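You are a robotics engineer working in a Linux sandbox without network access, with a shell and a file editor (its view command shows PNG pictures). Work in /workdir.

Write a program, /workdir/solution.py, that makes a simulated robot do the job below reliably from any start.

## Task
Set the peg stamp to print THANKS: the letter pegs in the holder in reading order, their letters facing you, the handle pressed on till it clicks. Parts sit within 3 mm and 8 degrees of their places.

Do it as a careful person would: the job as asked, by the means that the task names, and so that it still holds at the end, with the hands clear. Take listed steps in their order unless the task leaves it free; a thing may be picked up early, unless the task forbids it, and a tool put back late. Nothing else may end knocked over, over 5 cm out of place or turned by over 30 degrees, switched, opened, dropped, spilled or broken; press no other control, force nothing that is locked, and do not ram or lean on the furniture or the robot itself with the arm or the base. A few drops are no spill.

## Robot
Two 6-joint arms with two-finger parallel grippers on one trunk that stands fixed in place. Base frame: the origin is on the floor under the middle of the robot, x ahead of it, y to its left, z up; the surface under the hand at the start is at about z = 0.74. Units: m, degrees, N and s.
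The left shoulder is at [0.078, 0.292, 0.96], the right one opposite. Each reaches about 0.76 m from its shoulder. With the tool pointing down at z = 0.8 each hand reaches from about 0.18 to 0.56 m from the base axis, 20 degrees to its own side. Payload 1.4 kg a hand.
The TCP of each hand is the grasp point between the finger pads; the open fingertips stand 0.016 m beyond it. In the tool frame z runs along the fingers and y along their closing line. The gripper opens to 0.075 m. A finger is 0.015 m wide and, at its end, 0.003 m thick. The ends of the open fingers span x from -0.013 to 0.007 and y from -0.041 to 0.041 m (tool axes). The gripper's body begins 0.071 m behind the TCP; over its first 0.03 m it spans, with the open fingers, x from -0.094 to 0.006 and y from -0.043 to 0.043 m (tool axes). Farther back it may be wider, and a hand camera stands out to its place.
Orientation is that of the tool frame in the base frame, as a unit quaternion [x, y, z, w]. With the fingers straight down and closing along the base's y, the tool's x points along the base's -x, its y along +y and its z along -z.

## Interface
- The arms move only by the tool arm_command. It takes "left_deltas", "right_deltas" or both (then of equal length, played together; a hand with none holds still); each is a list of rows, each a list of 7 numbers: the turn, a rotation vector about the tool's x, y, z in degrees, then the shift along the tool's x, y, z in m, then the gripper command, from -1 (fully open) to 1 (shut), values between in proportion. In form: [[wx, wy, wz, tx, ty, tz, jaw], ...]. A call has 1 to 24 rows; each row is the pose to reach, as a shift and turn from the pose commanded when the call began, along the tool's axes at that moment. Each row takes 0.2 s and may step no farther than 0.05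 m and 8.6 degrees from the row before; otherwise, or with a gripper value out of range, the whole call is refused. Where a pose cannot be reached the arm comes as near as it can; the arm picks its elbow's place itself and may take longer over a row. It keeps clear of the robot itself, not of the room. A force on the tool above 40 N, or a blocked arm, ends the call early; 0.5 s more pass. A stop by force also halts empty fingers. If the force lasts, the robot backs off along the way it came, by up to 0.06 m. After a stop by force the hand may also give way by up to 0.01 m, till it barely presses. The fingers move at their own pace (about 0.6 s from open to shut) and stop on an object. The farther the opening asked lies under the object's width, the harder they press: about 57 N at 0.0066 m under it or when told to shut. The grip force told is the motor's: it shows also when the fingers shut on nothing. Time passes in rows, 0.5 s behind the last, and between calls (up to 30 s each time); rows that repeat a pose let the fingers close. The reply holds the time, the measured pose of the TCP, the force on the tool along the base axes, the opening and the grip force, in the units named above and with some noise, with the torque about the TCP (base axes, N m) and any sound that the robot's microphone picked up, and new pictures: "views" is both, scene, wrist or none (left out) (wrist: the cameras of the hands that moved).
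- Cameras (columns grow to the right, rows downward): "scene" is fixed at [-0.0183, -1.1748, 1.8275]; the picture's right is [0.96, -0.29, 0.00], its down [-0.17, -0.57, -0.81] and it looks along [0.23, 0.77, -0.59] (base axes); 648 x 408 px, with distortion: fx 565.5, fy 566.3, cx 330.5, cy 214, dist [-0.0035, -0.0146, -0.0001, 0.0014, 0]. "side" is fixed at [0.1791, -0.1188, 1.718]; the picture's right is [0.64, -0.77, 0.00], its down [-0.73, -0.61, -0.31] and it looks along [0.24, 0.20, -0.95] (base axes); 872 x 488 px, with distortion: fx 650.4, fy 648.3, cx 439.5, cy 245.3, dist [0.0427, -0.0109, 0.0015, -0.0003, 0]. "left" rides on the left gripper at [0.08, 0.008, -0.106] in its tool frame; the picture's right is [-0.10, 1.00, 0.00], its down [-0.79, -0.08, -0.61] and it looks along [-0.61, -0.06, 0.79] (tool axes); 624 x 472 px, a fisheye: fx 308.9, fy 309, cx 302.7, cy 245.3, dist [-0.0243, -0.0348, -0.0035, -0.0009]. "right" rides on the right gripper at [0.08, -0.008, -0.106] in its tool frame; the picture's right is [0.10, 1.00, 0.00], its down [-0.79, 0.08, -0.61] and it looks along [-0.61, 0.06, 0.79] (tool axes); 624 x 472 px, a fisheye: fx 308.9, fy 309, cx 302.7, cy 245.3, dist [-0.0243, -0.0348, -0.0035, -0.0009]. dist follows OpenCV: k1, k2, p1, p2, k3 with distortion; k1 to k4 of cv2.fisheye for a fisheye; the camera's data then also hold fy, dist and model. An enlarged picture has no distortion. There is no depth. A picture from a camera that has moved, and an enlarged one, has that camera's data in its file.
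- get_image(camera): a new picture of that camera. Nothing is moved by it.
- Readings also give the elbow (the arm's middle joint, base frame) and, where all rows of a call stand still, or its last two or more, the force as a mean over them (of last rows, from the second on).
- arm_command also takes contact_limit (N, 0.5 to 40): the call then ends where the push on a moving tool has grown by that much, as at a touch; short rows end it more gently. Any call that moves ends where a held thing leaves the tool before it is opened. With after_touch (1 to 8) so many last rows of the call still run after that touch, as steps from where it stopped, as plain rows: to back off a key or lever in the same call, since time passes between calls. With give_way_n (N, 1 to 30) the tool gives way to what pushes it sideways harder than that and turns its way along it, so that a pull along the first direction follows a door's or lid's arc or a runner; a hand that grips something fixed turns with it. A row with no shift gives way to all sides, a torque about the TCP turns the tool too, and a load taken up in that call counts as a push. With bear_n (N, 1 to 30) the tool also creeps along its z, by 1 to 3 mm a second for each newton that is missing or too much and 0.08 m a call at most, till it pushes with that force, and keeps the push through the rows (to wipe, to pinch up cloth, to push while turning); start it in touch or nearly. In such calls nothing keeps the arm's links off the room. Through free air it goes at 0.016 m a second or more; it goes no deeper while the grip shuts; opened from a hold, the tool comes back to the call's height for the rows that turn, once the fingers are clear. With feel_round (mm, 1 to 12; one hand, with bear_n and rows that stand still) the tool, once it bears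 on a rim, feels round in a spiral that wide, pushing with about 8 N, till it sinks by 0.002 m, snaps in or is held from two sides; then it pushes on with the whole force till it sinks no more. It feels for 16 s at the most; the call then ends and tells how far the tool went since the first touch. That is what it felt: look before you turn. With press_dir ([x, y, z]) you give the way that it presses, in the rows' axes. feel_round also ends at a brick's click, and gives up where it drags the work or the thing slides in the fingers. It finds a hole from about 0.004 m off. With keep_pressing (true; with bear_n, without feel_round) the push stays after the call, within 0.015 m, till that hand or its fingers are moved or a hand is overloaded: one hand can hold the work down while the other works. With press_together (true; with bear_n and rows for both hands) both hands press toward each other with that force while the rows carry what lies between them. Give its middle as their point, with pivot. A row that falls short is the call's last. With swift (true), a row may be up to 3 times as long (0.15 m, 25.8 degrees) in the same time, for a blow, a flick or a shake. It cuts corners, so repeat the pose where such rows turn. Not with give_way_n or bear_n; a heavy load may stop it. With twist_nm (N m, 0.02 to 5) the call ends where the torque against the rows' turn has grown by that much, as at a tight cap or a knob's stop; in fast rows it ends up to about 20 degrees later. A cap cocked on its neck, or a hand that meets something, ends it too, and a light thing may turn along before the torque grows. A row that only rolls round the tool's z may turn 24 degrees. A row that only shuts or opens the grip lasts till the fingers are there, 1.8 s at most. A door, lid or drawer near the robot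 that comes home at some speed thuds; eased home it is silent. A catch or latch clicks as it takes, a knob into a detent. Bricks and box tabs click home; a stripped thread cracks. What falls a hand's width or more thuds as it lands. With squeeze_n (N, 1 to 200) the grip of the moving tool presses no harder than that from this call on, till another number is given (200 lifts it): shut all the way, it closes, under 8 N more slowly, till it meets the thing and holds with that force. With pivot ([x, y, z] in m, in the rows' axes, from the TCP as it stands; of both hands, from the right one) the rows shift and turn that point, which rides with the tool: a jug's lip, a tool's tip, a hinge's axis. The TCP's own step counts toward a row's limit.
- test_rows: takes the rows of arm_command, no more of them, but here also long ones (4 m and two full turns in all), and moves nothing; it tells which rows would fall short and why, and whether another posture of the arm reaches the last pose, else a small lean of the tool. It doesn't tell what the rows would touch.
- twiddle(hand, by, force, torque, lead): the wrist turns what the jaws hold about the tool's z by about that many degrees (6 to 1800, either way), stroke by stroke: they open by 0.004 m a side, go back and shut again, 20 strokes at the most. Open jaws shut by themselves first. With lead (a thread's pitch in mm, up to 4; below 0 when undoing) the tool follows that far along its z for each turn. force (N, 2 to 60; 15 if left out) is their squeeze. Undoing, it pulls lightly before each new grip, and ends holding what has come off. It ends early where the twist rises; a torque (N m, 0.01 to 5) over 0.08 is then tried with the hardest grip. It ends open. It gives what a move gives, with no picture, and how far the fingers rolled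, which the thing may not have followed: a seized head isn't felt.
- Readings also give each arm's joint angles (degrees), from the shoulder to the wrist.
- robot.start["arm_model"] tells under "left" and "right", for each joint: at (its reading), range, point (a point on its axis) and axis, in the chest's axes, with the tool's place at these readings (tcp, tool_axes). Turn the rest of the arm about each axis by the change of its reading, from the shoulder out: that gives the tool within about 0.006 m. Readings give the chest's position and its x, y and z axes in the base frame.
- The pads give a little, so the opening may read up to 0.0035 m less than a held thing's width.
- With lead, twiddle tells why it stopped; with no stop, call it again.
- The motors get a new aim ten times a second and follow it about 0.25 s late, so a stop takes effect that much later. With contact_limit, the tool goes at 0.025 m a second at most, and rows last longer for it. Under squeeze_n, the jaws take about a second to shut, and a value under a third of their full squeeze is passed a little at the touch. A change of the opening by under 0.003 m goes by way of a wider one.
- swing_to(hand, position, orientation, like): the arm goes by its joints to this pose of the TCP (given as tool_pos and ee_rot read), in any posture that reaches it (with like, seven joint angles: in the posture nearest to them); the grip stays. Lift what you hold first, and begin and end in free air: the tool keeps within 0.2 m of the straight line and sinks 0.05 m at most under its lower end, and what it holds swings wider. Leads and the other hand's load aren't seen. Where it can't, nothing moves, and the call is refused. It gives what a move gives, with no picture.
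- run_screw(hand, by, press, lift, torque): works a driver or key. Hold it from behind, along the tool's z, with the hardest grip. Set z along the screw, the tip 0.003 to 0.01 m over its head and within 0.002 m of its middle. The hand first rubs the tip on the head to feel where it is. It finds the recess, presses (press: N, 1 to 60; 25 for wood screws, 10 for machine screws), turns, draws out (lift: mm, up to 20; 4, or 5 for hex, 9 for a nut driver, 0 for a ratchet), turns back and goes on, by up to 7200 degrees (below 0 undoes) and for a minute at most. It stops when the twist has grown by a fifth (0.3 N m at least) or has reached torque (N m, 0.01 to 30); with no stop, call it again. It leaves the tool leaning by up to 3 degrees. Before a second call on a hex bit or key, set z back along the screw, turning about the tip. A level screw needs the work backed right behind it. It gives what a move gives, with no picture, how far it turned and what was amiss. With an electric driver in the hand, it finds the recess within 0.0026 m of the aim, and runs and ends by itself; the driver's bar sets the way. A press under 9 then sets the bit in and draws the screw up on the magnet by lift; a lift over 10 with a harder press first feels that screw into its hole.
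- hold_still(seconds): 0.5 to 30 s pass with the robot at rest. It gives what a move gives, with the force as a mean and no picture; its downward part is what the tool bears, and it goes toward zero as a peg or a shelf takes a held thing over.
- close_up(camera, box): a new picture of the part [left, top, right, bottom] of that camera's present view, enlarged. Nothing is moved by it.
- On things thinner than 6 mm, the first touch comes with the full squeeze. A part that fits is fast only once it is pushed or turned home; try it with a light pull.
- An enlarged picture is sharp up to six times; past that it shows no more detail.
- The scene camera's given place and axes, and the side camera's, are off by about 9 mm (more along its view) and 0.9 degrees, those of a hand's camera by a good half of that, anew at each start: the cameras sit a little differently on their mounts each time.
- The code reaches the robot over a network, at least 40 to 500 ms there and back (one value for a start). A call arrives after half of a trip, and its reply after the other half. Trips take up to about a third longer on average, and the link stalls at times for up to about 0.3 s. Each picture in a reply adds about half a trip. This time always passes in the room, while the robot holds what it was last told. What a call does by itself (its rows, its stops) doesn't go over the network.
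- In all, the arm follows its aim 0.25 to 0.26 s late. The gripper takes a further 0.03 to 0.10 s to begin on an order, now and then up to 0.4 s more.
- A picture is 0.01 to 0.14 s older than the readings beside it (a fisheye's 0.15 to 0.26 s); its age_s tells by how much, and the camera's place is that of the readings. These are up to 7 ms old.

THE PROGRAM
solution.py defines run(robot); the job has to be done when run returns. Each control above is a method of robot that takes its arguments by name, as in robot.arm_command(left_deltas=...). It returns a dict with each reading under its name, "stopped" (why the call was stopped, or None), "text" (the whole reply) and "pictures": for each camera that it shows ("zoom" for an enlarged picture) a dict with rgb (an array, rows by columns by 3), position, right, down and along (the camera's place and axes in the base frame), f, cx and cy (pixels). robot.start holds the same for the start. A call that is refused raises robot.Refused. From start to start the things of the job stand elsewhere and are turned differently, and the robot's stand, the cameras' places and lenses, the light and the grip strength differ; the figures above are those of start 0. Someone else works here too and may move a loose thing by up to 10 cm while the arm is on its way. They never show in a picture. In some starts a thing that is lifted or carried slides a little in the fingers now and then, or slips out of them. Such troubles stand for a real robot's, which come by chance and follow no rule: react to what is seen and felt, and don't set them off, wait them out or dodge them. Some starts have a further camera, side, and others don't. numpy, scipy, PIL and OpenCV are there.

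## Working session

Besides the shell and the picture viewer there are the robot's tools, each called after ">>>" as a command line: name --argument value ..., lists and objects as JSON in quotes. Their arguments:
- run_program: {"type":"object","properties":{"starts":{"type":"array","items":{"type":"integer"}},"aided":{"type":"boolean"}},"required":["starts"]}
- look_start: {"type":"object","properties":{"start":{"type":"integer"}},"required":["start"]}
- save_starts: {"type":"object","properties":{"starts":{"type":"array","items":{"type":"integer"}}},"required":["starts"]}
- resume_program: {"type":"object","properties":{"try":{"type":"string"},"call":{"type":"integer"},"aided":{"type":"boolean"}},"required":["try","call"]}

Start 0 reads:
clock: 0.0
left_tool_pos: [0.2854, 0.1753, 1.0204]
left_ee_rot: [0.0, 1.0, 0.003, 0.001]
left_contact_force: [-0.6, -0.3, 0.5]
left_torque: [0.0, -0.04, -0.03]
left_gripper_width: 0.0749
left_grip_force: 0.0
left_joint angles: [25.0, 6.0, 0.0, 89.0, 85.0, 90.3, 25.0]
left_elbow: [0.1056, 0.2811, 1.2239]
right_tool_pos: [0.3218, -0.0906, 0.9659]
right_ee_rot: [-0.003, 1.0, -0.004, 0.0]
right_contact_force: [0.6, -0.3, 0.0]
right_torque: [-0.02, -0.04, -0.02]
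right_gripper_width: 0.075
right_grip_force: 0.1
right_joint angles: [34.6, 22.1, 0.0, 81.2, 76.9, 90.4, 34.3]
right_elbow: [0.1559, -0.2334, 1.2064]
chest position: [-0.0002, -0.0002, 0.9601]
chest axes: [[1.0, 0.0004, 0.0], [-0.0004, 1.0, 0.0], [0.0, 0.0, 1.0]]
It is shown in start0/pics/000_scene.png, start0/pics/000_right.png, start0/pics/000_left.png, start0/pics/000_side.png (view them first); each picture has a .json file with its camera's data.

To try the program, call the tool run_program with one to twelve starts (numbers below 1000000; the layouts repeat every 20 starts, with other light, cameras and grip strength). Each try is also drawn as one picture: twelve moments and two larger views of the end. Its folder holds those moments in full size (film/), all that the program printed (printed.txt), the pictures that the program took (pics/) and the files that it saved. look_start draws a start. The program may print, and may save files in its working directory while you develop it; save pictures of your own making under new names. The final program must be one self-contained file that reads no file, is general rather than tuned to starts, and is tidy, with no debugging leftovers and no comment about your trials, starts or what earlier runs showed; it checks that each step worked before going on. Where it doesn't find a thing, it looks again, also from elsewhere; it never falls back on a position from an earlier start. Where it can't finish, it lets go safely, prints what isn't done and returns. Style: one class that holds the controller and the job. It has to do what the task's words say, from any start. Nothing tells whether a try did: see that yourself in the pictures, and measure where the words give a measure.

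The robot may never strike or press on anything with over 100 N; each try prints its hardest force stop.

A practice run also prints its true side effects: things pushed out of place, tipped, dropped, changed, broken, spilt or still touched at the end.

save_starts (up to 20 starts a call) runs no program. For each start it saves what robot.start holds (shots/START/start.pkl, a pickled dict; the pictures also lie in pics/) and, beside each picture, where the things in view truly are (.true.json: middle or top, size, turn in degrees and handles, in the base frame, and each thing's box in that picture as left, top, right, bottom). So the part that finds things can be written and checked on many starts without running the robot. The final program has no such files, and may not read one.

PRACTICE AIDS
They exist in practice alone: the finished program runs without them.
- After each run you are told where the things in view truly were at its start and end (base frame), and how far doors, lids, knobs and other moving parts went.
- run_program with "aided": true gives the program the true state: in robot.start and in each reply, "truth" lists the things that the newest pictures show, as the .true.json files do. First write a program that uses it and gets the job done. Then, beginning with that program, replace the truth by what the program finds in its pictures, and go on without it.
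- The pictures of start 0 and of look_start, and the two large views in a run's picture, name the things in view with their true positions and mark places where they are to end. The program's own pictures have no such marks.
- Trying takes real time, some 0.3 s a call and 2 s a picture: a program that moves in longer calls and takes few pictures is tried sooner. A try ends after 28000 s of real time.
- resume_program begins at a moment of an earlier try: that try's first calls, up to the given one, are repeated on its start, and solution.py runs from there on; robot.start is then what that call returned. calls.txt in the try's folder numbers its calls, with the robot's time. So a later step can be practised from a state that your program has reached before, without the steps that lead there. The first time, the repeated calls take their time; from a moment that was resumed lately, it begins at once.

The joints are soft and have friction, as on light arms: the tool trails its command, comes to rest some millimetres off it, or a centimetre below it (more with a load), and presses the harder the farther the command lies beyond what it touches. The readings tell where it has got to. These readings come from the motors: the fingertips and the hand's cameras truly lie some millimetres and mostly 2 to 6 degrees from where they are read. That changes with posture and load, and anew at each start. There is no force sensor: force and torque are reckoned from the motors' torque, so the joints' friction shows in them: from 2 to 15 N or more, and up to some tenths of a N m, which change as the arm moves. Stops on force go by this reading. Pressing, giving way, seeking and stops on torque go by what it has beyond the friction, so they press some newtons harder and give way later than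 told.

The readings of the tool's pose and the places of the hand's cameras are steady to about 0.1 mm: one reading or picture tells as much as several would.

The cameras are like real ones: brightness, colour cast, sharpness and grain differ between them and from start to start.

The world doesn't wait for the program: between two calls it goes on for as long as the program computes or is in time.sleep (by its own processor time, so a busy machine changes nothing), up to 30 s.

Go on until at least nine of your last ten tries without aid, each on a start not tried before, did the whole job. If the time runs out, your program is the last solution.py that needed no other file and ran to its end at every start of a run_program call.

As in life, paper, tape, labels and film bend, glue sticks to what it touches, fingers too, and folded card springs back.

```bash
cd /workdir; ls -laR . | head -60; cat start0/pics/*.json | head -150; nproc; python3 -V
```

```text
.:
total 16
drwxr-xr-x  4 agent agent 4096 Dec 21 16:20 .
drwxr-xr-x 22 root  root  4096 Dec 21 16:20 ..
drwxr-xr-x  2 agent agent 4096 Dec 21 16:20 pics
drwxr-xr-x  3 agent agent 4096 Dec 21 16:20 start0

./pics:
total 8
drwxr-xr-x 2 agent agent 4096 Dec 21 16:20 .
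drwxr-xr-x 4 agent agent 4096 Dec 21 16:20 ..

./start0:
total 12
drwxr-xr-x 3 agent agent 4096 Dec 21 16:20 .
drwxr-xr-x 4 agent agent 4096 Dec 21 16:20 ..
drwxr-xr-x 2 agent agent 4096 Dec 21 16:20 pics

./start0/pics:
total 1720
drwxr-xr-x 2 agent agent   4096 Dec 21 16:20 .
drwxr-xr-x 3 agent agent   4096 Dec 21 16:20 ..
-rw-r--r-- 1 agent agent    276 Jan  1  1970 000_left.json
-rw-r--r-- 1 agent agent 389721 Jan  1  1970 000_left.png
-rw-r--r-- 1 agent agent    278 Jan  1  1970 000_right.json
-rw-r--r-- 1 agent agent 398027 Jan  1  1970 000_right.png
-rw-r--r-- 1 agent agent    280 Jan  1  1970 000_scene.json
-rw-r--r-- 1 agent agent 362779 Jan  1  1970 000_scene.png
-rw-r--r-- 1 agent agent    277 Jan  1  1970 000_side.json
-rw-r--r-- 1 agent agent 574991 Jan  1  1970 000_side.png
{"position": [0.2057, 0.1823, 1.1263], "right": [0.0955, 0.9954, 0.0039], "down": [0.7867, -0.0779, 0.6125], "along": [0.61, -0.0555, -0.7904], "f": 308.9, "cx": 302.7, "cy": 245.3, "fy": 309.0, "dist": [-0.0243, -0.0348, -0.0035, -0.0009], "model": "fisheye", "age_s": 0.195}{"position": [0.2411, -0.0972, 1.0717], "right": [-0.1038, 0.9946, -0.0088], "down": [0.7868, 0.0875, 0.611], "along": [0.6085, 0.0565, -0.7915], "f": 308.9, "cx": 302.7, "cy": 245.3, "fy": 309.0, "dist": [-0.0243, -0.0348, -0.0035, -0.0009], "model": "fisheye", "age_s": 0.238}{"position": [-0.0183, -1.1748, 1.8275], "right": [0.9568, -0.2908, 0.0], "down": [-0.1719, -0.5658, -0.8064], "along": [0.2345, 0.7716, -0.5913], "f": 565.5, "cx": 330.5, "cy": 214.0, "fy": 566.3, "dist": [-0.0035, -0.0146, -0.0001, 0.0014, 0], "model": "radial", "age_s": 0.026}{"position": [0.1791, -0.1188, 1.718], "right": [0.6403, -0.7681, 0.0], "down": [-0.7296, -0.6081, -0.3128], "along": [0.2403, 0.2003, -0.9498], "f": 650.4, "cx": 439.5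, "cy": 245.3, "fy": 648.3, "dist": [0.0427, -0.0109, 0.0015, -0.0003, 0], "model": "radial", "age_s": 0.045}2
Python 3.13.15
```

View /workdir/start0/pics/000_scene.png

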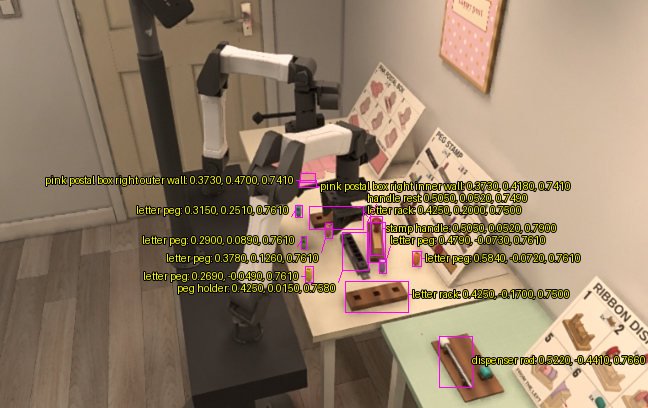

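View /workdir/start0/pics/000_right.png

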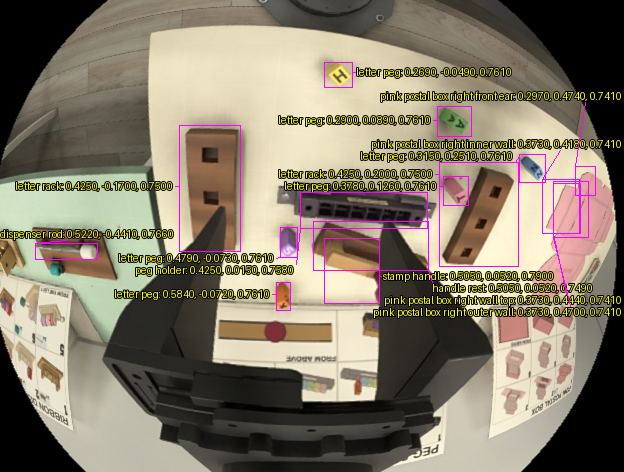

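View /workdir/start0/pics/000_left.png

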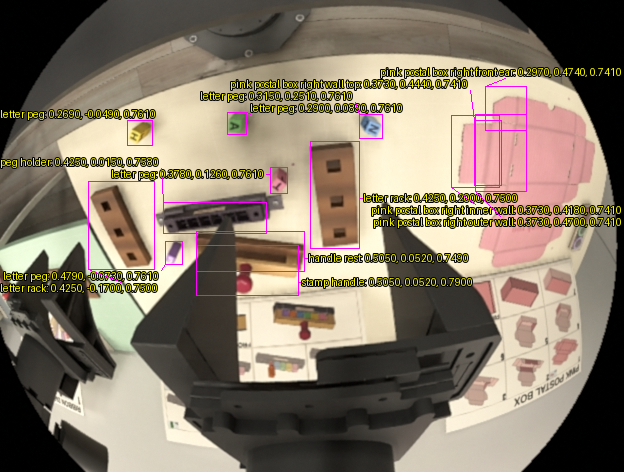

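View /workdir/start0/pics/000_side.png

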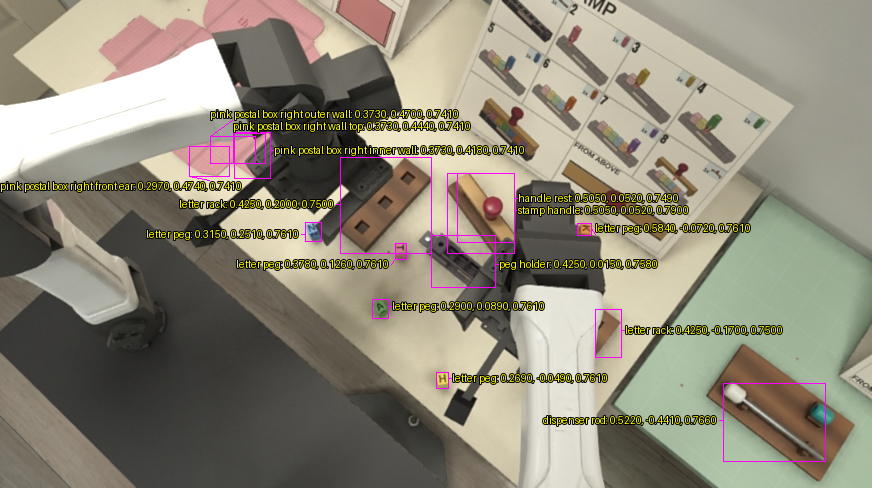

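>>> save_starts --starts '[0,1,2,3,4,5,6,7,8,9,10,11,12,13,14,15,16,17,18,19]'

```text
shots/0: start.pkl, pics/000_scene.true.json, pics/000_right.true.json, pics/000_left.true.json, pics/000_side.true.json
shots/1: start.pkl, pics/000_scene.true.json, pics/000_right.true.json, pics/000_left.true.json, pics/000_side.true.json
shots/2: start.pkl, pics/000_scene.true.json, pics/000_right.true.json, pics/000_left.true.json, pics/000_side.true.json
shots/3: start.pkl, pics/000_scene.true.json, pics/000_right.true.json, pics/000_left.true.json, pics/000_side.true.json
shots/4: start.pkl, pics/000_scene.true.json, pics/000_right.true.json, pics/000_left.true.json, pics/000_side.true.json
shots/5: start.pkl, pics/000_scene.true.json, pics/000_right.true.json, pics/000_left.true.json, pics/000_side.true.json
shots/6: start.pkl, pics/000_scene.true.json, pics/000_right.true.json, pics/000_left.true.json, pics/000_side.true.json
shots/7: start.pkl, pics/000_scene.true.json, pics/000_right.true.json, pics/000_left.true.json, pics/000_side.true.json
shots/8: start.pkl, pics/000_scene.true.json, pics/000_right.true.json, pics/000_left.true.json, pics/000_side.true.json
shots/9: start.pkl, pics/000_scene.true.json, pics/000_right.true.json, pics/000_left.true.json, pics/000_side.true.json
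shots/10: start.pkl, pics/000_scene.true.json, pics/000_right.true.json, pics/000_left.true.json, pics/000_side.true.json
shots/11: start.pkl, pics/000_scene.true.json, pics/000_right.true.json, pics/000_left.true.json, pics/000_side.true.json
shots/12: start.pkl, pics/000_scene.true.json, pics/000_right.true.json, pics/000_left.true.json, pics/000_side.true.json
shots/13: start.pkl, pics/000_scene.true.json, pics/000_right.true.json, pics/000_left.true.json, pics/000_side.true.json
shots/14: start.pkl, pics/000_scene.true.json, pics/000_right.true.json, pics/000_left.true.json, pics/000_side.true.json
shots/15: start.pkl, pics/000_scene.true.json, pics/000_right.true.json, pics/000_left.true.json, pics/000_side.true.json
shots/16: start.pkl, pics/000_scene.true.json, pics/000_right.true.json, pics/000_left.true.json, pics/000_side.true.json
shots/17: start.pkl, pics/000_scene.true.json, pics/000_right.true.json, pics/000_left.true.json, pics/000_side.true.json
shots/18: start.pkl, pics/000_scene.true.json, pics/000_right.true.json, pics/000_left.true.json, pics/000_side.true.json
shots/19: start.pkl, pics/000_scene.true.json, pics/000_right.true.json, pics/000_left.true.json, pics/000_side.true.json
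```

```bash
cd /workdir; ls -R shots/0 shots/1; cat shots/0/pics/000_right.true.json; echo; python3 -c "
import pickle
s=pickle.load(open('shots/0/start.pkl','rb'))
for k,v in s.items():
    if k=='pictures':
        for c,p in v.items():
            print(c,{a:(b if a!='rgb' else b.shape) for a,b in p.items()})
    else: print(k,':',v)
"; pip list 2>/dev/null; free -g
```

```text
shots/0:
pics
start.pkl

shots/0/pics:
000_left.json
000_left.png
000_left.true.json
000_right.json
000_right.png
000_right.true.json
000_scene.json
000_scene.png
000_scene.true.json
000_side.json
000_side.png
000_side.true.json

shots/1:
pics
start.pkl

shots/1/pics:
000_left.json
000_left.png
000_left.true.json
000_right.json
000_right.png
000_right.true.json
000_scene.json
000_scene.png
000_scene.true.json
000_side.json
000_side.png
000_side.true.json
{"time_s": 0.0, "things": [{"name": "letter peg", "centre": [0.378, 0.126, 0.761], "size": [0.016, 0.016, 0.042], "yaw": -140.0, "tilt": 0, "foot_top_z": [0.74, 0.782], "box": [443, 176, 468, 205]}, {"name": "letter peg", "centre": [0.269, -0.049, 0.761], "size": [0.016, 0.016, 0.042], "yaw": 138.0, "tilt": 0, "foot_top_z": [0.74, 0.782], "box": [324, 62, 352, 87]}, {"name": "letter peg", "centre": [0.29, 0.089, 0.761], "size": [0.016, 0.016, 0.042], "yaw": -15.0, "tilt": 0, "foot_top_z": [0.74, 0.782], "box": [437, 106, 471, 136]}, {"name": "letter peg", "centre": [0.315, 0.251, 0.761], "size": [0.016, 0.016, 0.042], "yaw": -28.0, "tilt": 0, "foot_top_z": [0.74, 0.782], "box": [519, 154, 545, 182]}, {"name": "letter peg", "centre": [0.584, -0.072, 0.761], "size": [0.016, 0.016, 0.042], "yaw": -146.0, "tilt": 0, "foot_top_z": [0.74, 0.782], "box": [276, 282, 290, 310]}, {"name": "letter peg", "centre": [0.479, -0.073, 0.761], "size": [0.016,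 0.016, 0.042], "yaw": 48.0, "tilt": 0, "foot_top_z": [0.74, 0.782], "box": [280, 227, 297, 257]}, {"name": "stamp handle", "centre": [0.505, 0.052, 0.79], "size": [0.158, 0.03, 0.087], "yaw": -107.0, "tilt": 0, "foot_top_z": [0.747, 0.834], "box": [324, 238, 379, 303]}, {"name": "peg holder", "centre": [0.425, 0.015, 0.758], "size": [0.158, 0.027, 0.02], "yaw": -90.0, "tilt": 0, "foot_top_z": [0.748, 0.768], "box": [300, 192, 427, 228]}, {"name": "letter rack", "centre": [0.425, -0.17, 0.75], "size": [0.056, 0.16, 0.02], "yaw": -90.0, "tilt": 0, "foot_top_z": [0.74, 0.76], "box": [179, 125, 240, 251]}, {"name": "letter rack", "centre": [0.425, 0.2, 0.75], "size": [0.056, 0.16, 0.02], "yaw": -90.0, "tilt": 0, "foot_top_z": [0.74, 0.76], "box": [439, 162, 518, 266]}, {"name": "handle rest", "centre": [0.505, 0.052, 0.749], "size": [0.176, 0.044, 0.018], "yaw": -107.0, "tilt": 0, "foot_top_z": [0.74, 0.758], "box": [313, 221, 428, 270]}, {"name": "pink postal box right inner wall", "centre": [0.373, 0.418, 0.741], "handles": [[0.373, 0.402, 0.741]], "moves": "turns", "axis": [-1.0, 0.0, 0.0], "pivot": [0.373, 0.442, 0.741], "now": 0.0, "shut_open": [90.0, 0.0], "box": [542, 179, 579, 233]}, {"name": "pink postal box right wall top", "centre": [0.373, 0.444, 0.741], "moves": "turns", "axis": [-1.0, 0.0, 0.0], "pivot": [0.373, 0.446, 0.741], "now": 0.0, "shut_open": [90.0, 0.0], "box": [553, 183, 580, 233]}, {"name": "pink postal box right front ear", "centre": [0.297, 0.474, 0.741], "handles": [[0.301, 0.455, 0.741]], "moves": "turns", "axis": [-1.0, 0.0, 0.0], "pivot": [0.295, 0.497, 0.741], "now": -0.0, "shut_open": [90.0, 0.0], "box": [575, 166, 595, 195]}, {"name": "pink postal box right outer wall", "centre": [0.373, 0.47, 0.741], "moves": "turns", "axis": [-1.0, 0.0,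 0.0], "pivot": [0.373, 0.494, 0.741], "now": 0.0, "shut_open": [90.0, 0.0], "box": [553, 181, 588, 237]}, {"name": "dispenser rod", "centre": [0.522, -0.441, 0.766], "size": [0.022, 0.022, 0.15], "yaw": -57.0, "tilt": 90, "foot_top_z": [0.755, 0.777], "box": [35, 243, 97, 259]}]}
stopped : None
text : clock: 0.0
left_tool_pos: [0.2854, 0.1753, 1.0204]
left_ee_rot: [0.0, 1.0, 0.003, 0.001]
left_contact_force: [-0.6, -0.3, 0.5]
left_torque: [0.0, -0.04, -0.03]
left_gripper_width: 0.0749
left_grip_force: 0.0
left_joint angles: [25.0, 6.0, 0.0, 89.0, 85.0, 90.3, 25.0]
left_elbow: [0.1056, 0.2811, 1.2239]
right_tool_pos: [0.3218, -0.0906, 0.9659]
right_ee_rot: [-0.003, 1.0, -0.004, 0.0]
right_contact_force: [0.6, -0.3, 0.0]
right_torque: [-0.02, -0.04, -0.02]
right_gripper_width: 0.075
right_grip_force: 0.1
right_joint angles: [34.6, 22.1, 0.0, 81.2, 76.9, 90.4, 34.3]
right_elbow: [0.1559, -0.2334, 1.2064]
chest position: [-0.0002, -0.0002, 0.9601]
chest axes: [[1.0, 0.0004, 0.0], [-0.0004, 1.0, 0.0], [0.0, 0.0, 1.0]]
clock : 0.0
left_tool_pos : [0.2854, 0.1753, 1.0204]
left_ee_rot : [0.0, 1.0, 0.003, 0.001]
left_contact_force : [-0.6, -0.3, 0.5]
left_torque : [0.0, -0.04, -0.03]
left_gripper_width : 0.0749
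left_grip_force : 0.0
left_joint angles : [25.0, 6.0, 0.0, 89.0, 85.0, 90.3, 25.0]
left_elbow : [0.1056, 0.2811, 1.2239]
right_tool_pos : [0.3218, -0.0906, 0.9659]
right_ee_rot : [-0.003, 1.0, -0.004, 0.0]
right_contact_force : [0.6, -0.3, 0.0]
right_torque : [-0.02, -0.04, -0.02]
right_gripper_width : 0.075
right_grip_force : 0.1
right_joint angles : [34.6, 22.1, 0.0, 81.2, 76.9, 90.4, 34.3]
right_elbow : [0.1559, -0.2334, 1.2064]
chest position : [-0.0002, -0.0002, 0.9601]
chest axes : [[1.0, 0.0004, 0.0], [-0.0004, 1.0, 0.0], [0.0, 0.0, 1.0]]
scene {'position': array([-0.0183, -1.1748,  1.8275]), 'right': array([ 0.9568, -0.2908,  0.    ]), 'down': array([-0.1719, -0.5658, -0.8064]), 'along': array([ 0.2345,  0.7716, -0.5913]), 'f': 565.5, 'cx': 330.5, 'cy': 214.0, 'fy': 566.3, 'dist': array([-0.0035, -0.0146, -0.0001,  0.0014,  0.    ]), 'model': 'radial', 'age_s': 0.026, 'rgb': (408, 648, 3)}
right {'position': array([ 0.2411, -0.0972,  1.0717]), 'right': array([-0.1038,  0.9946, -0.0088]), 'down': array([0.7868, 0.0875, 0.611 ]), 'along': array([ 0.6085,  0.0565, -0.7915]), 'f': 308.9, 'cx': 302.7, 'cy': 245.3, 'fy': 309.0, 'dist': array([-0.0243, -0.0348, -0.0035, -0.0009]), 'model': 'fisheye', 'age_s': 0.238, 'rgb': (472, 624, 3)}
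left {'position': array([0.2057, 0.1823, 1.1263]), 'right': array([0.0955, 0.9954, 0.0039]), 'down': array([ 0.7867, -0.0779,  0.6125]), 'along': array([ 0.61  , -0.0555, -0.7904]), 'f': 308.9, 'cx': 302.7, 'cy': 245.3, 'fy': 309.0, 'dist': array([-0.0243, -0.0348, -0.0035, -0.0009]), 'model': 'fisheye', 'age_s': 0.195, 'rgb': (472, 624, 3)}
side {'position': array([ 0.1791, -0.1188,  1.718 ]), 'right': array([ 0.6403, -0.7681,  0.    ]), 'down': array([-0.7296, -0.6081, -0.3128]), 'along': array([ 0.2403,  0.2003, -0.9498]), 'f': 650.4, 'cx': 439.5, 'cy': 245.3, 'fy': 648.3, 'dist': array([ 0.0427, -0.0109,  0.0015, -0.0003,  0.    ]), 'model': 'radial', 'age_s': 0.045, 'rgb': (488, 872, 3)}
arm_model : {'left': {'at': [25.0, 6.03, 0.0, 88.98, 84.98, 90.28, 25.02], 'range': [[-148.0, 173.0], [-88.0, 118.0], [0.0, 0.0], [2.0, 175.0], [-88.0, 88.0], [2.0, 178.0], [-118.0, 118.0]], 'point': [[0.06, 0.3, -0.0409], [0.0781, 0.2915, 0.0], [0.0781, 0.2915, 0.0], [0.1033, 0.2798, 0.2625], [0.3292, 0.1744, 0.3009], [0.365, 0.1578, 0.2269], [0.3293, 0.1746, 0.1916]], 'axis': [[0.0, 0.0, -1.0], [0.4226, 0.9063, 0.0], [0.0, 0.0, 0.0], [0.4226, 0.9063, 0.0], [0.4226, 0.9063, 0.0], [0.9063, -0.4226, 0.0], [-0.0021, -0.0045, 1.0]], 'slides': [False, False, False, False, False, False, False], 'tcp': [0.2856, 0.1752, 0.0605], 'tool_axes': [[-1.0, -0.0003, -0.0021], [-0.0004, 1.0, 0.0045], [0.0021, 0.0045, -1.0]]}, 'right': {'at': [34.62, 22.13, 0.0, 81.22, 76.87, 90.4, 34.33], 'range': [[-148.0, 173.0], [-88.0, 118.0], [0.0, 0.0], [2.0, 175.0], [-88.0, 88.0], [2.0, 178.0], [-118.0, 118.0]], 'point': [[0.06, -0.3, -0.0409], [0.0764, -0.2886, 0.0], [0.0764, -0.2886, 0.0], [0.1583, -0.2321, 0.2445], [0.3659, -0.0888, 0.2463], [0.3982, -0.0666, 0.1722], [0.3657, -0.0893, 0.137]], 'axis': [[0.0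, 0.0, 1.0], [-0.5681, 0.8229, 0.0], [0.0, 0.0, 0.0], [-0.5681, 0.8229, 0.0], [-0.5681, 0.8229, 0.0], [-0.8229, -0.5681, 0.004], [0.0007, -0.008, -1.0]], 'slides': [False, False, False, False, False, False, False], 'tcp': [0.3218, -0.0905, 0.006], 'tool_axes': [[-1.0, -0.0051, -0.0006], [-0.0051, 1.0, -0.008], [0.0007, -0.008, -1.0]]}}
               total        used        free      shared  buff/cache   available
Mem:               3           0           3           0           0           3
Swap:              0           0           0
```

```bash
cd /workdir; python3 -c "
import json,glob,pickle,numpy as np
for s in range(20):
    th={}
    for f in sorted(glob.glob(f'shots/{s}/pics/*.true.json')):
        for t in json.load(open(f))['things']:
            if 'size' in t: th[(t['name'],tuple(t['centre']))]=t
    st=pickle.load(open(f'shots/{s}/start.pkl','rb'))
    print('---',s,list(st['pictures']),st['left_tool_pos'],st['right_tool_pos'],st['chest position'],st['chest axes'][0])
    for k in sorted(th):
        t=th[k]; print('  ',t['name'],t['centre'],t['size'],t['yaw'],t['tilt'])
"; python3 -c "
import numpy,scipy,cv2,PIL;print(numpy.__version__,scipy.__version__,cv2.__version__,PIL.__version__)
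import importlib
for m in ['matplotlib','torch','sklearn','numba','mujoco','skimage']:
    try: importlib.import_module(m);print(m)
    except Exception as e: print('no',m)"
```

```text
--- 0 ['scene', 'right', 'left', 'side'] [0.2854, 0.1753, 1.0204] [0.3218, -0.0906, 0.9659] [-0.0002, -0.0002, 0.9601] [1.0, 0.0004, 0.0]
   dispenser rod [0.522, -0.441, 0.766] [0.022, 0.022, 0.15] -57.0 90
   handle rest [0.505, 0.052, 0.749] [0.176, 0.044, 0.018] -107.0 0
   letter peg [0.269, -0.049, 0.761] [0.016, 0.016, 0.042] 138.0 0
   letter peg [0.29, 0.089, 0.761] [0.016, 0.016, 0.042] -15.0 0
   letter peg [0.315, 0.251, 0.761] [0.016, 0.016, 0.042] -28.0 0
   letter peg [0.378, 0.126, 0.761] [0.016, 0.016, 0.042] -140.0 0
   letter peg [0.479, -0.073, 0.761] [0.016, 0.016, 0.042] 48.0 0
   letter peg [0.584, -0.072, 0.761] [0.016, 0.016, 0.042] -146.0 0
   letter rack [0.425, -0.17, 0.75] [0.056, 0.16, 0.02] -90.0 0
   letter rack [0.425, 0.2, 0.75] [0.056, 0.16, 0.02] -90.0 0
   peg holder [0.425, 0.015, 0.758] [0.158, 0.027, 0.02] -90.0 0
   stamp handle [0.505, 0.052, 0.79] [0.158, 0.03, 0.087] -107.0 0
--- 1 ['scene', 'right', 'left', 'side'] [0.2891, 0.1711, 1.0195] [0.2679, -0.055, 0.9669] [0.0001, 0.0002, 0.96] [1.0, 0.0004, 0.0]
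   dispenser rod [0.472, -0.391, 0.766] [0.022, 0.022, 0.15] -57.0 90
   handle rest [0.462, 0.021, 0.749] [0.176, 0.044, 0.018] -99.0 0
   leaflet [0.664, 0.065, 0.873] [0.42, 0.193, 0.265] -90.0 0
   letter peg [0.257, -0.09, 0.761] [0.016, 0.016, 0.042] 45.0 0
   letter peg [0.257, 0.122, 0.761] [0.016, 0.016, 0.042] -13.0 0
   letter peg [0.277, 0.328, 0.761] [0.016, 0.016, 0.042] -68.0 0
   letter peg [0.322, -0.054, 0.761] [0.016, 0.016, 0.042] 19.0 0
   letter peg [0.49, 0.14, 0.761] [0.016, 0.016, 0.042] -40.0 0
   letter peg [0.506, -0.116, 0.761] [0.016, 0.016, 0.042] 58.0 0
   letter rack [0.375, -0.12, 0.75] [0.056, 0.16, 0.02] -90.0 0
   letter rack [0.375, 0.25, 0.75] [0.056, 0.16, 0.02] -90.0 0
   peg holder [0.375, 0.065, 0.758] [0.158, 0.027, 0.02] -90.0 0
   stamp handle [0.462, 0.021, 0.79] [0.158, 0.03, 0.087] -99.0 0
--- 2 ['scene', 'right', 'left', 'side'] [0.3237, 0.0883, 0.966] [0.337, -0.2054, 0.9663] [0.0001, -0.0, 0.9599] [1.0, 0.0, 0.0]
   handle rest [0.525, -0.085, 0.749] [0.176, 0.044, 0.018] -90.0 0
   letter peg [0.266, -0.13, 0.761] [0.016, 0.016, 0.042] 157.0 0
   letter peg [0.325, -0.003, 0.761] [0.016, 0.016, 0.042] 128.0 0
   letter peg [0.336, -0.108, 0.761] [0.016, 0.016, 0.042] 127.0 0
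   letter peg [0.402, 0.178, 0.761] [0.016, 0.016, 0.042] 75.0 0
   letter peg [0.466, -0.324, 0.748] [0.016, 0.016, 0.042] 58.0 90
   letter peg [0.552, -0.339, 0.761] [0.016, 0.016, 0.042] -154.0 0
   letter rack [0.425, 0.1, 0.75] [0.056, 0.16, 0.02] -90.0 0
   letter rack [0.496, -0.265, 0.75] [0.056, 0.16, 0.02] -78.0 0
   peg holder [0.425, -0.085, 0.758] [0.158, 0.027, 0.02] -90.0 0
   stamp handle [0.557, 0.07, 0.753] [0.158, 0.03, 0.087] 51.0 86
--- 3 ['scene', 'right', 'left', 'side'] [0.3317, 0.2125, 0.9668] [0.3141, -0.1138, 0.9664] [0.0, 0.0001, 0.96] [1.0, 0.0004, 0.0]
   dispenser rod [0.572, -0.391, 0.766] [0.022, 0.022, 0.15] -57.0 90
   handle rest [0.575, 0.065, 0.749] [0.176, 0.044, 0.018] -90.0 0
   letter peg [0.315, 0.064, 0.761] [0.016, 0.016, 0.042] -92.0 0
   letter peg [0.337, 0.189, 0.761] [0.016, 0.016, 0.042] -3.0 0
   letter peg [0.385, 0.063, 0.761] [0.016, 0.016, 0.042] 45.0 0
   letter peg [0.428, 0.076, 0.761] [0.016, 0.016, 0.042] 156.0 0
   letter peg [0.63, 0.055, 0.761] [0.016, 0.016, 0.042] 31.0 0
   letter peg [0.636, 0.177, 0.761] [0.016, 0.016, 0.042] 132.0 0
   letter rack [0.475, 0.25, 0.75] [0.056, 0.16, 0.02] -90.0 0
   letter rack [0.505, -0.132, 0.75] [0.056, 0.16, 0.02] -99.0 0
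   peg holder [0.475, 0.065, 0.758] [0.158, 0.027, 0.02] -90.0 0
   stamp handle [0.475, -0.184, 0.756] [0.158, 0.03, 0.087] -13.0 93
--- 4 ['scene', 'right', 'left', 'side'] [0.341, 0.1991, 0.9669] [0.3192, -0.0964, 0.9663] [-0.0001, 0.0, 0.96] [1.0, 0.0, 0.0]
   dispenser rod [0.622, -0.391, 0.766] [0.022, 0.022, 0.15] -57.0 90
   handle rest [0.625, 0.065, 0.749] [0.176, 0.044, 0.018] -90.0 0
   letter peg [0.381, -0.165, 0.761] [0.016, 0.016, 0.042] 10.0 0
   letter peg [0.392, -0.084, 0.761] [0.016, 0.016, 0.042] 18.0 0
   letter peg [0.444, 0.074, 0.761] [0.016, 0.016, 0.042] -18.0 0
   letter peg [0.529, -0.171, 0.761] [0.016, 0.016, 0.042] 18.0 0
   letter peg [0.589, 0.187, 0.761] [0.016, 0.016, 0.042] -69.0 0
   letter peg [0.612, 0.317, 0.761] [0.016, 0.016, 0.042] 100.0 0
   letter rack [0.525, -0.12, 0.75] [0.056, 0.16, 0.02] -90.0 0
   letter rack [0.525, 0.25, 0.75] [0.056, 0.16, 0.02] -90.0 0
   peg holder [0.525, 0.065, 0.758] [0.158, 0.027, 0.02] -90.0 0
   stamp handle [0.683, 0.022, 0.761] [0.158, 0.03, 0.087] 78.0 72
--- 5 ['scene', 'right', 'left', 'side'] [0.3085, 0.1259, 0.9677] [0.2728, -0.444, 0.991] [-0.0002, 0.0001, 0.96] [1.0, 0.0004, 0.0]
   dispenser rod [0.572, -0.391, 0.766] [0.022, 0.022, 0.15] -57.0 90
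   handle rest [0.575, 0.065, 0.749] [0.176, 0.044, 0.018] -90.0 0
   letter peg [0.314, 0.046, 0.761] [0.016, 0.016, 0.042] 102.0 0
   letter peg [0.32, 0.084, 0.761] [0.016, 0.016, 0.042] 32.0 0
   letter peg [0.342, -0.131, 0.761] [0.016, 0.016, 0.042] 68.0 0
   letter peg [0.361, -0.033, 0.761] [0.016, 0.016, 0.042] -168.0 0
   letter peg [0.407, 0.013, 0.761] [0.016, 0.016, 0.042] -67.0 0
   letter peg [0.586, -0.098, 0.761] [0.016, 0.016, 0.042] -143.0 0
   letter rack [0.475, -0.12, 0.75] [0.056, 0.16, 0.02] -90.0 0
   letter rack [0.475, 0.25, 0.75] [0.056, 0.16, 0.02] -90.0 0
   peg holder [0.475, 0.065, 0.758] [0.158, 0.027, 0.02] -90.0 0
   rod knob [0.626, -0.436, 0.764] [0.022, 0.022, 0.024] 87.0 90
   rod rest [0.6, -0.395, 0.753] [0.18, 0.1, 0.026] -90.0 0
   stamp handle [0.314, 0.241, 0.753] [0.158, 0.03, 0.087] -90.0 86
--- 6 ['scene', 'right', 'left', 'side'] [0.3469, 0.1917, 0.9659] [0.2641, -0.0693, 0.9985] [-0.0001, -0.0001, 0.96] [1.0, 0.0, 0.0]
   handle rest [0.475, 0.065, 0.749] [0.176, 0.044, 0.018] -90.0 0
   leaflet [0.672, 0.073, 0.873] [0.42, 0.193, 0.265] -90.0 0
   letter peg [0.21, 0.194, 0.761] [0.016, 0.016, 0.042] -8.0 0
   letter peg [0.301, -0.015, 0.761] [0.016, 0.016, 0.042] -44.0 0
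   letter peg [0.304, 0.028, 0.761] [0.016, 0.016, 0.042] 142.0 0
   letter peg [0.308, 0.117, 0.761] [0.016, 0.016, 0.042] -124.0 0
   letter peg [0.425, 0.177, 0.761] [0.016, 0.016, 0.042] 97.0 0
   letter peg [0.527, -0.123, 0.761] [0.016, 0.016, 0.042] -80.0 0
   letter rack [0.375, -0.12, 0.75] [0.056, 0.16, 0.02] -90.0 0
   letter rack [0.375, 0.25, 0.75] [0.056, 0.16, 0.02] -90.0 0
   peg holder [0.375, 0.065, 0.758] [0.158, 0.027, 0.02] -90.0 0
   stamp handle [0.44, 0.066, 0.765] [0.158, 0.03, 0.087] -119.0 108
--- 7 ['scene', 'right', 'left', 'side'] [0.2873, 0.1671, 1.0098] [0.2677, -0.0564, 0.9666] [-0.0001, 0.0, 0.96] [1.0, 0.0, 0.0]
   dispenser rod [0.522, -0.341, 0.766] [0.022, 0.022, 0.15] -57.0 90
   handle rest [0.525, 0.115, 0.749] [0.176, 0.044, 0.018] -90.0 0
   leaflet [0.69, 0.149, 0.873] [0.42, 0.193, 0.265] -89.0 0
   letter peg [0.264, 0.084, 0.761] [0.016, 0.016, 0.042] 96.0 0
   letter peg [0.275, 0.122, 0.761] [0.016, 0.016, 0.042] 27.0 0
   letter peg [0.318, 0.044, 0.761] [0.016, 0.016, 0.042] 50.0 0
   letter peg [0.337, 0.114, 0.761] [0.016, 0.016, 0.042] 48.0 0
   letter peg [0.484, -0.007, 0.761] [0.016, 0.016, 0.042] 30.0 0
   letter peg [0.548, 0.285, 0.761] [0.016, 0.016, 0.042] -85.0 0
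   letter rack [0.425, -0.07, 0.75] [0.056, 0.16, 0.02] -90.0 0
   letter rack [0.425, 0.3, 0.75] [0.056, 0.16, 0.02] -90.0 0
   peg holder [0.425, 0.115, 0.758] [0.158, 0.027, 0.02] -90.0 0
   stamp handle [0.574, 0.157, 0.768] [0.158, 0.03, 0.087] -81.0 54
--- 8 ['scene', 'right', 'left', 'side'] [0.2968, 0.1493, 0.967] [0.3101, -0.1232, 0.9668] [-0.0001, -0.0, 0.9599] [1.0, 0.0, 0.0]
   handle rest [0.438, -0.047, 0.749] [0.176, 0.044, 0.018] -86.0 0
   leaflet [0.663, -0.064, 0.873] [0.42, 0.193, 0.265] -88.0 0
   letter peg [0.253, 0.143, 0.761] [0.016, 0.016, 0.042] -179.0 0
   letter peg [0.256, -0.022, 0.761] [0.016, 0.016, 0.042] 157.0 0
   letter peg [0.279, 0.085, 0.761] [0.016, 0.016, 0.042] 33.0 0
   letter peg [0.292, 0.045, 0.761] [0.016, 0.016, 0.042] 80.0 0
   letter peg [0.497, -0.196, 0.761] [0.016, 0.016, 0.042] -76.0 0
   letter peg [0.516, 0.184, 0.761] [0.016, 0.016, 0.042] 150.0 0
   letter rack [0.375, -0.22, 0.75] [0.056, 0.16, 0.02] -90.0 0
   letter rack [0.375, 0.15, 0.75] [0.056, 0.16, 0.02] -90.0 0
   peg holder [0.375, -0.035, 0.758] [0.158, 0.027, 0.02] -90.0 0
   stamp handle [0.504, 0.001, 0.753] [0.158, 0.03, 0.087] 112.0 86
--- 9 ['scene', 'right', 'left', 'side'] [0.3456, 0.1898, 0.9666] [0.3192, -0.0955, 0.966] [0.0001, -0.0, 0.96] [1.0, 0.0, 0.0]
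   handle rest [0.475, 0.015, 0.749] [0.176, 0.044, 0.018] -90.0 0
   letter peg [0.269, -0.021, 0.761] [0.016, 0.016, 0.042] -83.0 0
   letter peg [0.274, 0.057, 0.761] [0.016, 0.016, 0.042] 138.0 0
   letter peg [0.306, -0.051, 0.761] [0.016, 0.016, 0.042] 77.0 0
   letter peg [0.337, 0.321, 0.761] [0.016, 0.016, 0.042] -20.0 0
   letter peg [0.397, 0.32, 0.761] [0.016, 0.016, 0.042] -113.0 0
   letter peg [0.534, 0.044, 0.761] [0.016, 0.016, 0.042] -25.0 0
   letter rack [0.375, -0.17, 0.75] [0.056, 0.16, 0.02] -90.0 0
   letter rack [0.375, 0.2, 0.75] [0.056, 0.16, 0.02] -90.0 0
   peg holder [0.375, 0.015, 0.758] [0.158, 0.027, 0.02] -90.0 0
   stamp handle [0.497, -0.193, 0.753] [0.158, 0.03, 0.087] 87.0 86
--- 10 ['scene', 'right', 'left', 'side'] [0.3525, 0.2814, 0.9657] [0.2957, -0.4047, 0.9639] [0.0001, 0.0001, 0.9601] [1.0, 0.0004, 0.0]
   dispenser rod [0.522, -0.391, 0.766] [0.022, 0.022, 0.15] -57.0 90
   letter peg [0.264, 0.229, 0.761] [0.016, 0.016, 0.042] -16.0 0
   letter peg [0.35, 0.178, 0.761] [0.016, 0.016, 0.042] -148.0 0
   letter peg [0.351, 0.057, 0.761] [0.016, 0.016, 0.042] -8.0 0
   letter peg [0.361, 0.358, 0.761] [0.016, 0.016, 0.042] -54.0 0
   letter peg [0.467, 0.188, 0.761] [0.016, 0.016, 0.042] -13.0 0
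   letter peg [0.556, -0.163, 0.761] [0.016, 0.016, 0.042] 157.0 0
   letter rack [0.425, 0.25, 0.75] [0.056, 0.16, 0.02] -90.0 0
   peg holder [0.425, 0.065, 0.758] [0.158, 0.027, 0.02] -90.0 0
   rod rest [0.55, -0.395, 0.753] [0.18, 0.1, 0.026] -90.0 0
   stamp handle [0.487, -0.012, 0.753] [0.158, 0.03, 0.087] -69.0 86
--- 11 ['scene', 'right', 'left', 'side'] [0.2711, 0.0395, 0.9958] [0.306, -0.2486, 0.9672] [0.0, -0.0001, 0.96] [1.0, 0.0004, 0.0]
   dispenser rod [0.572, -0.541, 0.766] [0.022, 0.022, 0.15] -57.0 90
   handle rest [0.575, -0.085, 0.749] [0.176, 0.044, 0.018] -90.0 0
   letter peg [0.32, 0.068, 0.761] [0.016, 0.016, 0.042] 129.0 0
   letter peg [0.348, 0.01, 0.761] [0.016, 0.016, 0.042] 27.0 0
   letter peg [0.378, -0.2, 0.761] [0.016, 0.016, 0.042] 41.0 0
   letter peg [0.395, -0.053, 0.761] [0.016, 0.016, 0.042] 36.0 0
   letter peg [0.562, -0.201, 0.761] [0.016, 0.016, 0.042] 59.0 0
   letter peg [0.612, -0.249, 0.761] [0.016, 0.016, 0.042] 78.0 0
   letter rack [0.475, -0.27, 0.75] [0.056, 0.16, 0.02] -90.0 0
   letter rack [0.475, 0.1, 0.75] [0.056, 0.16, 0.02] -90.0 0
   peg holder [0.475, -0.085, 0.758] [0.158, 0.027, 0.02] -90.0 0
   stamp handle [0.646, -0.12, 0.761] [0.158, 0.03, 0.087] -94.0 71
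--- 12 ['scene', 'right', 'left', 'side'] [0.3113, 0.12, 0.9672] [0.3046, -0.1353, 0.9666] [0.0, 0.0, 0.96] [1.0, 0.0004, 0.0]
   dispenser rod [0.522, -0.391, 0.766] [0.022, 0.022, 0.15] -57.0 90
   handle rest [0.525, 0.065, 0.749] [0.176, 0.044, 0.018] -90.0 0
   leaflet [0.718, 0.073, 0.873] [0.42, 0.193, 0.265] -89.0 0
   letter peg [0.333, -0.059, 0.761] [0.016, 0.016, 0.042] -26.0 0
   letter peg [0.459, -0.056, 0.761] [0.016, 0.016, 0.042] -53.0 0
   letter peg [0.468, 0.059, 0.761] [0.016, 0.016, 0.042] 171.0 0
   letter peg [0.521, -0.082, 0.761] [0.016, 0.016, 0.042] 52.0 0
   letter peg [0.566, -0.1, 0.761] [0.016, 0.016, 0.042] 54.0 0
   letter peg [0.573, 0.13, 0.761] [0.016, 0.016, 0.042] 173.0 0
   letter rack [0.425, -0.12, 0.75] [0.056, 0.16, 0.02] -90.0 0
   letter rack [0.425, 0.25, 0.75] [0.056, 0.16, 0.02] -90.0 0
   peg holder [0.425, 0.065, 0.758] [0.158, 0.027, 0.02] -90.0 0
   rod rest [0.55, -0.395, 0.753] [0.18, 0.1, 0.026] -90.0 0
   stamp handle [0.311, 0.109, 0.753] [0.158, 0.03, 0.087] 67.0 86
--- 13 ['scene', 'right', 'left', 'side'] [0.327, 0.2223, 0.9661] [0.2629, -0.0686, 0.9666] [0.0, 0.0, 0.96] [1.0, 0.0, 0.0]
   handle rest [0.658, 0.143, 0.749] [0.176, 0.044, 0.018] -91.0 0
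   letter peg [0.403, 0.135, 0.761] [0.016, 0.016, 0.042] -20.0 0
   letter peg [0.449, 0.139, 0.761] [0.016, 0.016, 0.042] 36.0 0
   letter peg [0.458, 0.025, 0.761] [0.016, 0.016, 0.042] -11.0 0
   letter peg [0.499, 0.372, 0.761] [0.016, 0.016, 0.042] 180.0 0
   letter peg [0.537, 0.231, 0.761] [0.016, 0.016, 0.042] -135.0 0
   letter peg [0.669, -0.045, 0.761] [0.016, 0.016, 0.042] -110.0 0
   letter rack [0.525, -0.07, 0.75] [0.056, 0.16, 0.02] -90.0 0
   letter rack [0.525, 0.3, 0.75] [0.056, 0.16, 0.02] -90.0 0
   peg holder [0.525, 0.115, 0.758] [0.158, 0.027, 0.02] -90.0 0
   stamp handle [0.666, 0.106, 0.769] [0.158, 0.03, 0.087] 107.0 96
--- 14 ['scene', 'right', 'left', 'side'] [0.2992, 0.1488, 1.0203] [0.3148, -0.1075, 0.9661] [0.0001, 0.0001, 0.9599] [1.0, 0.0, 0.0]
   dispenser rod [0.622, -0.391, 0.766] [0.022, 0.022, 0.15] -57.0 90
   handle rest [0.625, 0.065, 0.749] [0.176, 0.044, 0.018] -90.0 0
   letter peg [0.359, 0.146, 0.761] [0.016, 0.016, 0.042] -34.0 0
   letter peg [0.365, -0.013, 0.761] [0.016, 0.016, 0.042] 127.0 0
   letter peg [0.384, 0.23, 0.761] [0.016, 0.016, 0.042] -48.0 0
   letter peg [0.406, 0.147, 0.761] [0.016, 0.016, 0.042] 178.0 0
   letter peg [0.428, 0.067, 0.761] [0.016, 0.016, 0.042] 78.0 0
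   letter peg [0.462, 0.123, 0.761] [0.016, 0.016, 0.042] 48.0 0
   letter rack [0.525, -0.12, 0.75] [0.056, 0.16, 0.02] -90.0 0
   letter rack [0.525, 0.25, 0.75] [0.056, 0.16, 0.02] -90.0 0
   peg holder [0.525, 0.065, 0.758] [0.158, 0.027, 0.02] -90.0 0
   stamp handle [0.574, -0.015, 0.764] [0.158, 0.03, 0.087] 3.0 107
--- 15 ['scene', 'right', 'left', 'side'] [0.3038, 0.1367, 0.9948] [0.3005, -0.1457, 1.0045] [0.0, 0.0001, 0.96] [1.0, 0.0004, 0.0]
   dispenser rod [0.522, -0.391, 0.766] [0.022, 0.022, 0.15] -57.0 90
   handle rest [0.52, 0.089, 0.749] [0.176, 0.044, 0.018] -100.0 0
   leaflet [0.699, 0.05, 0.873] [0.42, 0.193, 0.265] -86.0 0
   letter peg [0.283, -0.17, 0.761] [0.016, 0.016, 0.042] 79.0 0
   letter peg [0.297, 0.189, 0.761] [0.016, 0.016, 0.042] -112.0 0
   letter peg [0.301, 0.313, 0.761] [0.016, 0.016, 0.042] -65.0 0
   letter peg [0.32, 0.103, 0.761] [0.016, 0.016, 0.042] -11.0 0
   letter peg [0.418, 0.353, 0.761] [0.016, 0.016, 0.042] 97.0 0
   letter peg [0.563, -0.035, 0.761] [0.016, 0.016, 0.042] -10.0 0
   letter rack [0.425, -0.12, 0.75] [0.056, 0.16, 0.02] -90.0 0
   letter rack [0.425, 0.25, 0.75] [0.056, 0.16, 0.02] -90.0 0
   peg holder [0.425, 0.065, 0.758] [0.158, 0.027, 0.02] -90.0 0
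   rod rest [0.55, -0.395, 0.753] [0.18, 0.1, 0.026] -90.0 0
   stamp handle [0.52, 0.089, 0.79] [0.158, 0.03, 0.087] -100.0 0
--- 16 ['scene', 'right', 'left', 'side'] [0.2915, 0.1627, 0.9991] [0.3065, -0.1336, 1.0111] [-0.0001, -0.0001, 0.96] [1.0, 0.0, 0.0]
   dispenser rod [0.472, -0.441, 0.766] [0.022, 0.022, 0.15] -57.0 90
   handle rest [0.475, 0.015, 0.749] [0.176, 0.044, 0.018] -90.0 0
   letter peg [0.205, 0.205, 0.761] [0.016, 0.016, 0.042] 176.0 0
   letter peg [0.247, 0.141, 0.761] [0.016, 0.016, 0.042] 85.0 0
   letter peg [0.269, -0.119, 0.761] [0.016, 0.016, 0.042] 8.0 0
   letter peg [0.297, 0.052, 0.761] [0.016, 0.016, 0.042] -167.0 0
   letter peg [0.298, -0.011, 0.761] [0.016, 0.016, 0.042] 131.0 0
   letter peg [0.415, -0.091, 0.761] [0.016, 0.016, 0.042] 176.0 0
   letter rack [0.375, -0.17, 0.75] [0.056, 0.16, 0.02] -90.0 0
   letter rack [0.375, 0.2, 0.75] [0.056, 0.16, 0.02] -90.0 0
   peg holder [0.375, 0.015, 0.758] [0.158, 0.027, 0.02] -90.0 0
   stamp handle [0.547, -0.012, 0.765] [0.158, 0.03, 0.087] 100.0 61
--- 17 ['scene', 'right', 'left', 'side'] [0.3347, 0.2808, 0.967] [0.2731, -0.0172, 0.9657] [-0.0001, -0.0001, 0.9601] [1.0, 0.0004, 0.0]
   handle rest [0.525, 0.015, 0.749] [0.176, 0.044, 0.018] -90.0 0
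   letter peg [0.32, -0.08, 0.761] [0.016, 0.016, 0.042] -5.0 0
   letter peg [0.336, 0.117, 0.761] [0.016, 0.016, 0.042] 163.0 0
   letter peg [0.362, -0.005, 0.761] [0.016, 0.016, 0.042] 155.0 0
   letter peg [0.395, 0.296, 0.761] [0.016, 0.016, 0.042] -92.0 0
   letter peg [0.556, 0.132, 0.761] [0.016, 0.016, 0.042] 97.0 0
   letter peg [0.577, -0.129, 0.761] [0.016, 0.016, 0.042] -66.0 0
   letter rack [0.425, -0.17, 0.75] [0.056, 0.16, 0.02] -90.0 0
   letter rack [0.425, 0.2, 0.75] [0.056, 0.16, 0.02] -90.0 0
   peg holder [0.425, 0.015, 0.758] [0.158, 0.027, 0.02] -90.0 0
   stamp handle [0.547, 0.264, 0.753] [0.158, 0.03, 0.087] 125.0 86
--- 18 ['scene', 'right', 'left', 'side'] [0.2596, 0.0722, 0.9984] [0.2965, -0.1478, 1.0267] [0.0002, -0.0001, 0.9601] [1.0, 0.0, 0.0]
   handle rest [0.625, -0.035, 0.749] [0.176, 0.044, 0.018] -90.0 0
   letter peg [0.385, -0.068, 0.761] [0.016, 0.016, 0.042] 116.0 0
   letter peg [0.385, 0.115, 0.761] [0.016, 0.016, 0.042] 32.0 0
   letter peg [0.435, 0.045, 0.761] [0.016, 0.016, 0.042] 62.0 0
   letter peg [0.44, 0.004, 0.761] [0.016, 0.016, 0.042] -134.0 0
   letter peg [0.453, -0.043, 0.761] [0.016, 0.016, 0.042] 176.0 0
   letter peg [0.647, -0.211, 0.761] [0.016, 0.016, 0.042] -156.0 0
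   letter rack [0.525, -0.22, 0.75] [0.056, 0.16, 0.02] -90.0 0
   letter rack [0.525, 0.15, 0.75] [0.056, 0.16, 0.02] -90.0 0
   peg holder [0.525, -0.034, 0.758] [0.158, 0.027, 0.02] -90.0 0
   stamp handle [0.577, -0.111, 0.764] [0.158, 0.03, 0.087] 10.0 108
--- 19 ['scene', 'right', 'left', 'side'] [0.3084, 0.13, 0.9665] [0.3059, -0.1354, 0.9672] [0.0, 0.0001, 0.96] [1.0, 0.0004, 0.0]
   dispenser rod [0.472, -0.441, 0.766] [0.022, 0.022, 0.15] -57.0 90
   handle rest [0.475, 0.015, 0.749] [0.176, 0.044, 0.018] -90.0 0
   leaflet [0.658, 0.052, 0.873] [0.42, 0.193, 0.265] -88.0 0
   letter peg [0.221, -0.089, 0.761] [0.016, 0.016, 0.042] -177.0 0
   letter peg [0.28, -0.087, 0.761] [0.016, 0.016, 0.042] 153.0 0
   letter peg [0.423, 0.039, 0.761] [0.016, 0.016, 0.042] 72.0 0
   letter peg [0.425, 0.291, 0.761] [0.016, 0.016, 0.042] -16.0 0
   letter peg [0.426, -0.015, 0.761] [0.016, 0.016, 0.042] 12.0 0
   letter peg [0.461, 0.14, 0.761] [0.016, 0.016, 0.042] -40.0 0
   letter rack [0.375, -0.17, 0.75] [0.056, 0.16, 0.02] -90.0 0
   letter rack [0.375, 0.2, 0.75] [0.056, 0.16, 0.02] -90.0 0
   peg holder [0.375, 0.015, 0.758] [0.158, 0.027, 0.02] -90.0 0
   stamp handle [0.291, 0.042, 0.753] [0.158, 0.03, 0.087] -72.0 86
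2.3.5 1.16.1 4.12.0 12.3.0
no matplotlib
no torch
no sklearn
no numba
mujoco
no skimage
```

```bash
cd /workdir; mkdir -p v; cat > mont.py <<'E'
import sys,cv2,numpy as np
def mont(ims,cols,out,scale=1.0):
    ims=[cv2.imread(i) if isinstance(i,str) else i for i in ims]
    ims=[cv2.resize(i,None,fx=scale,fy=scale,interpolation=cv2.INTER_AREA if scale<1 else cv2.INTER_CUBIC) for i in ims]
    h=max(i.shape[0] for i in ims);w=max(i.shape[1] for i in ims)
    rows=(len(ims)+cols-1)//cols
    o=np.zeros((rows*h,cols*w,3),np.uint8)
    for k,i in enumerate(ims):
        o[k//cols*h:k//cols*h+i.shape[0],k%cols*w:k%cols*w+i.shape[1]]=i
    cv2.imwrite(out,o)
if __name__=='__main__':
    mont(sys.argv[4:],int(sys.argv[2]),sys.argv[1],float(sys.argv[3]))
E
python3 mont.py v/a.png 3 1 shots/{0,1,2,3,4,5}/pics/000_right.png; python3 mont.py v/b.png 2 1 shots/{2,3,4,5,6,7}/pics/000_side.png
```

```text
(no output)
```

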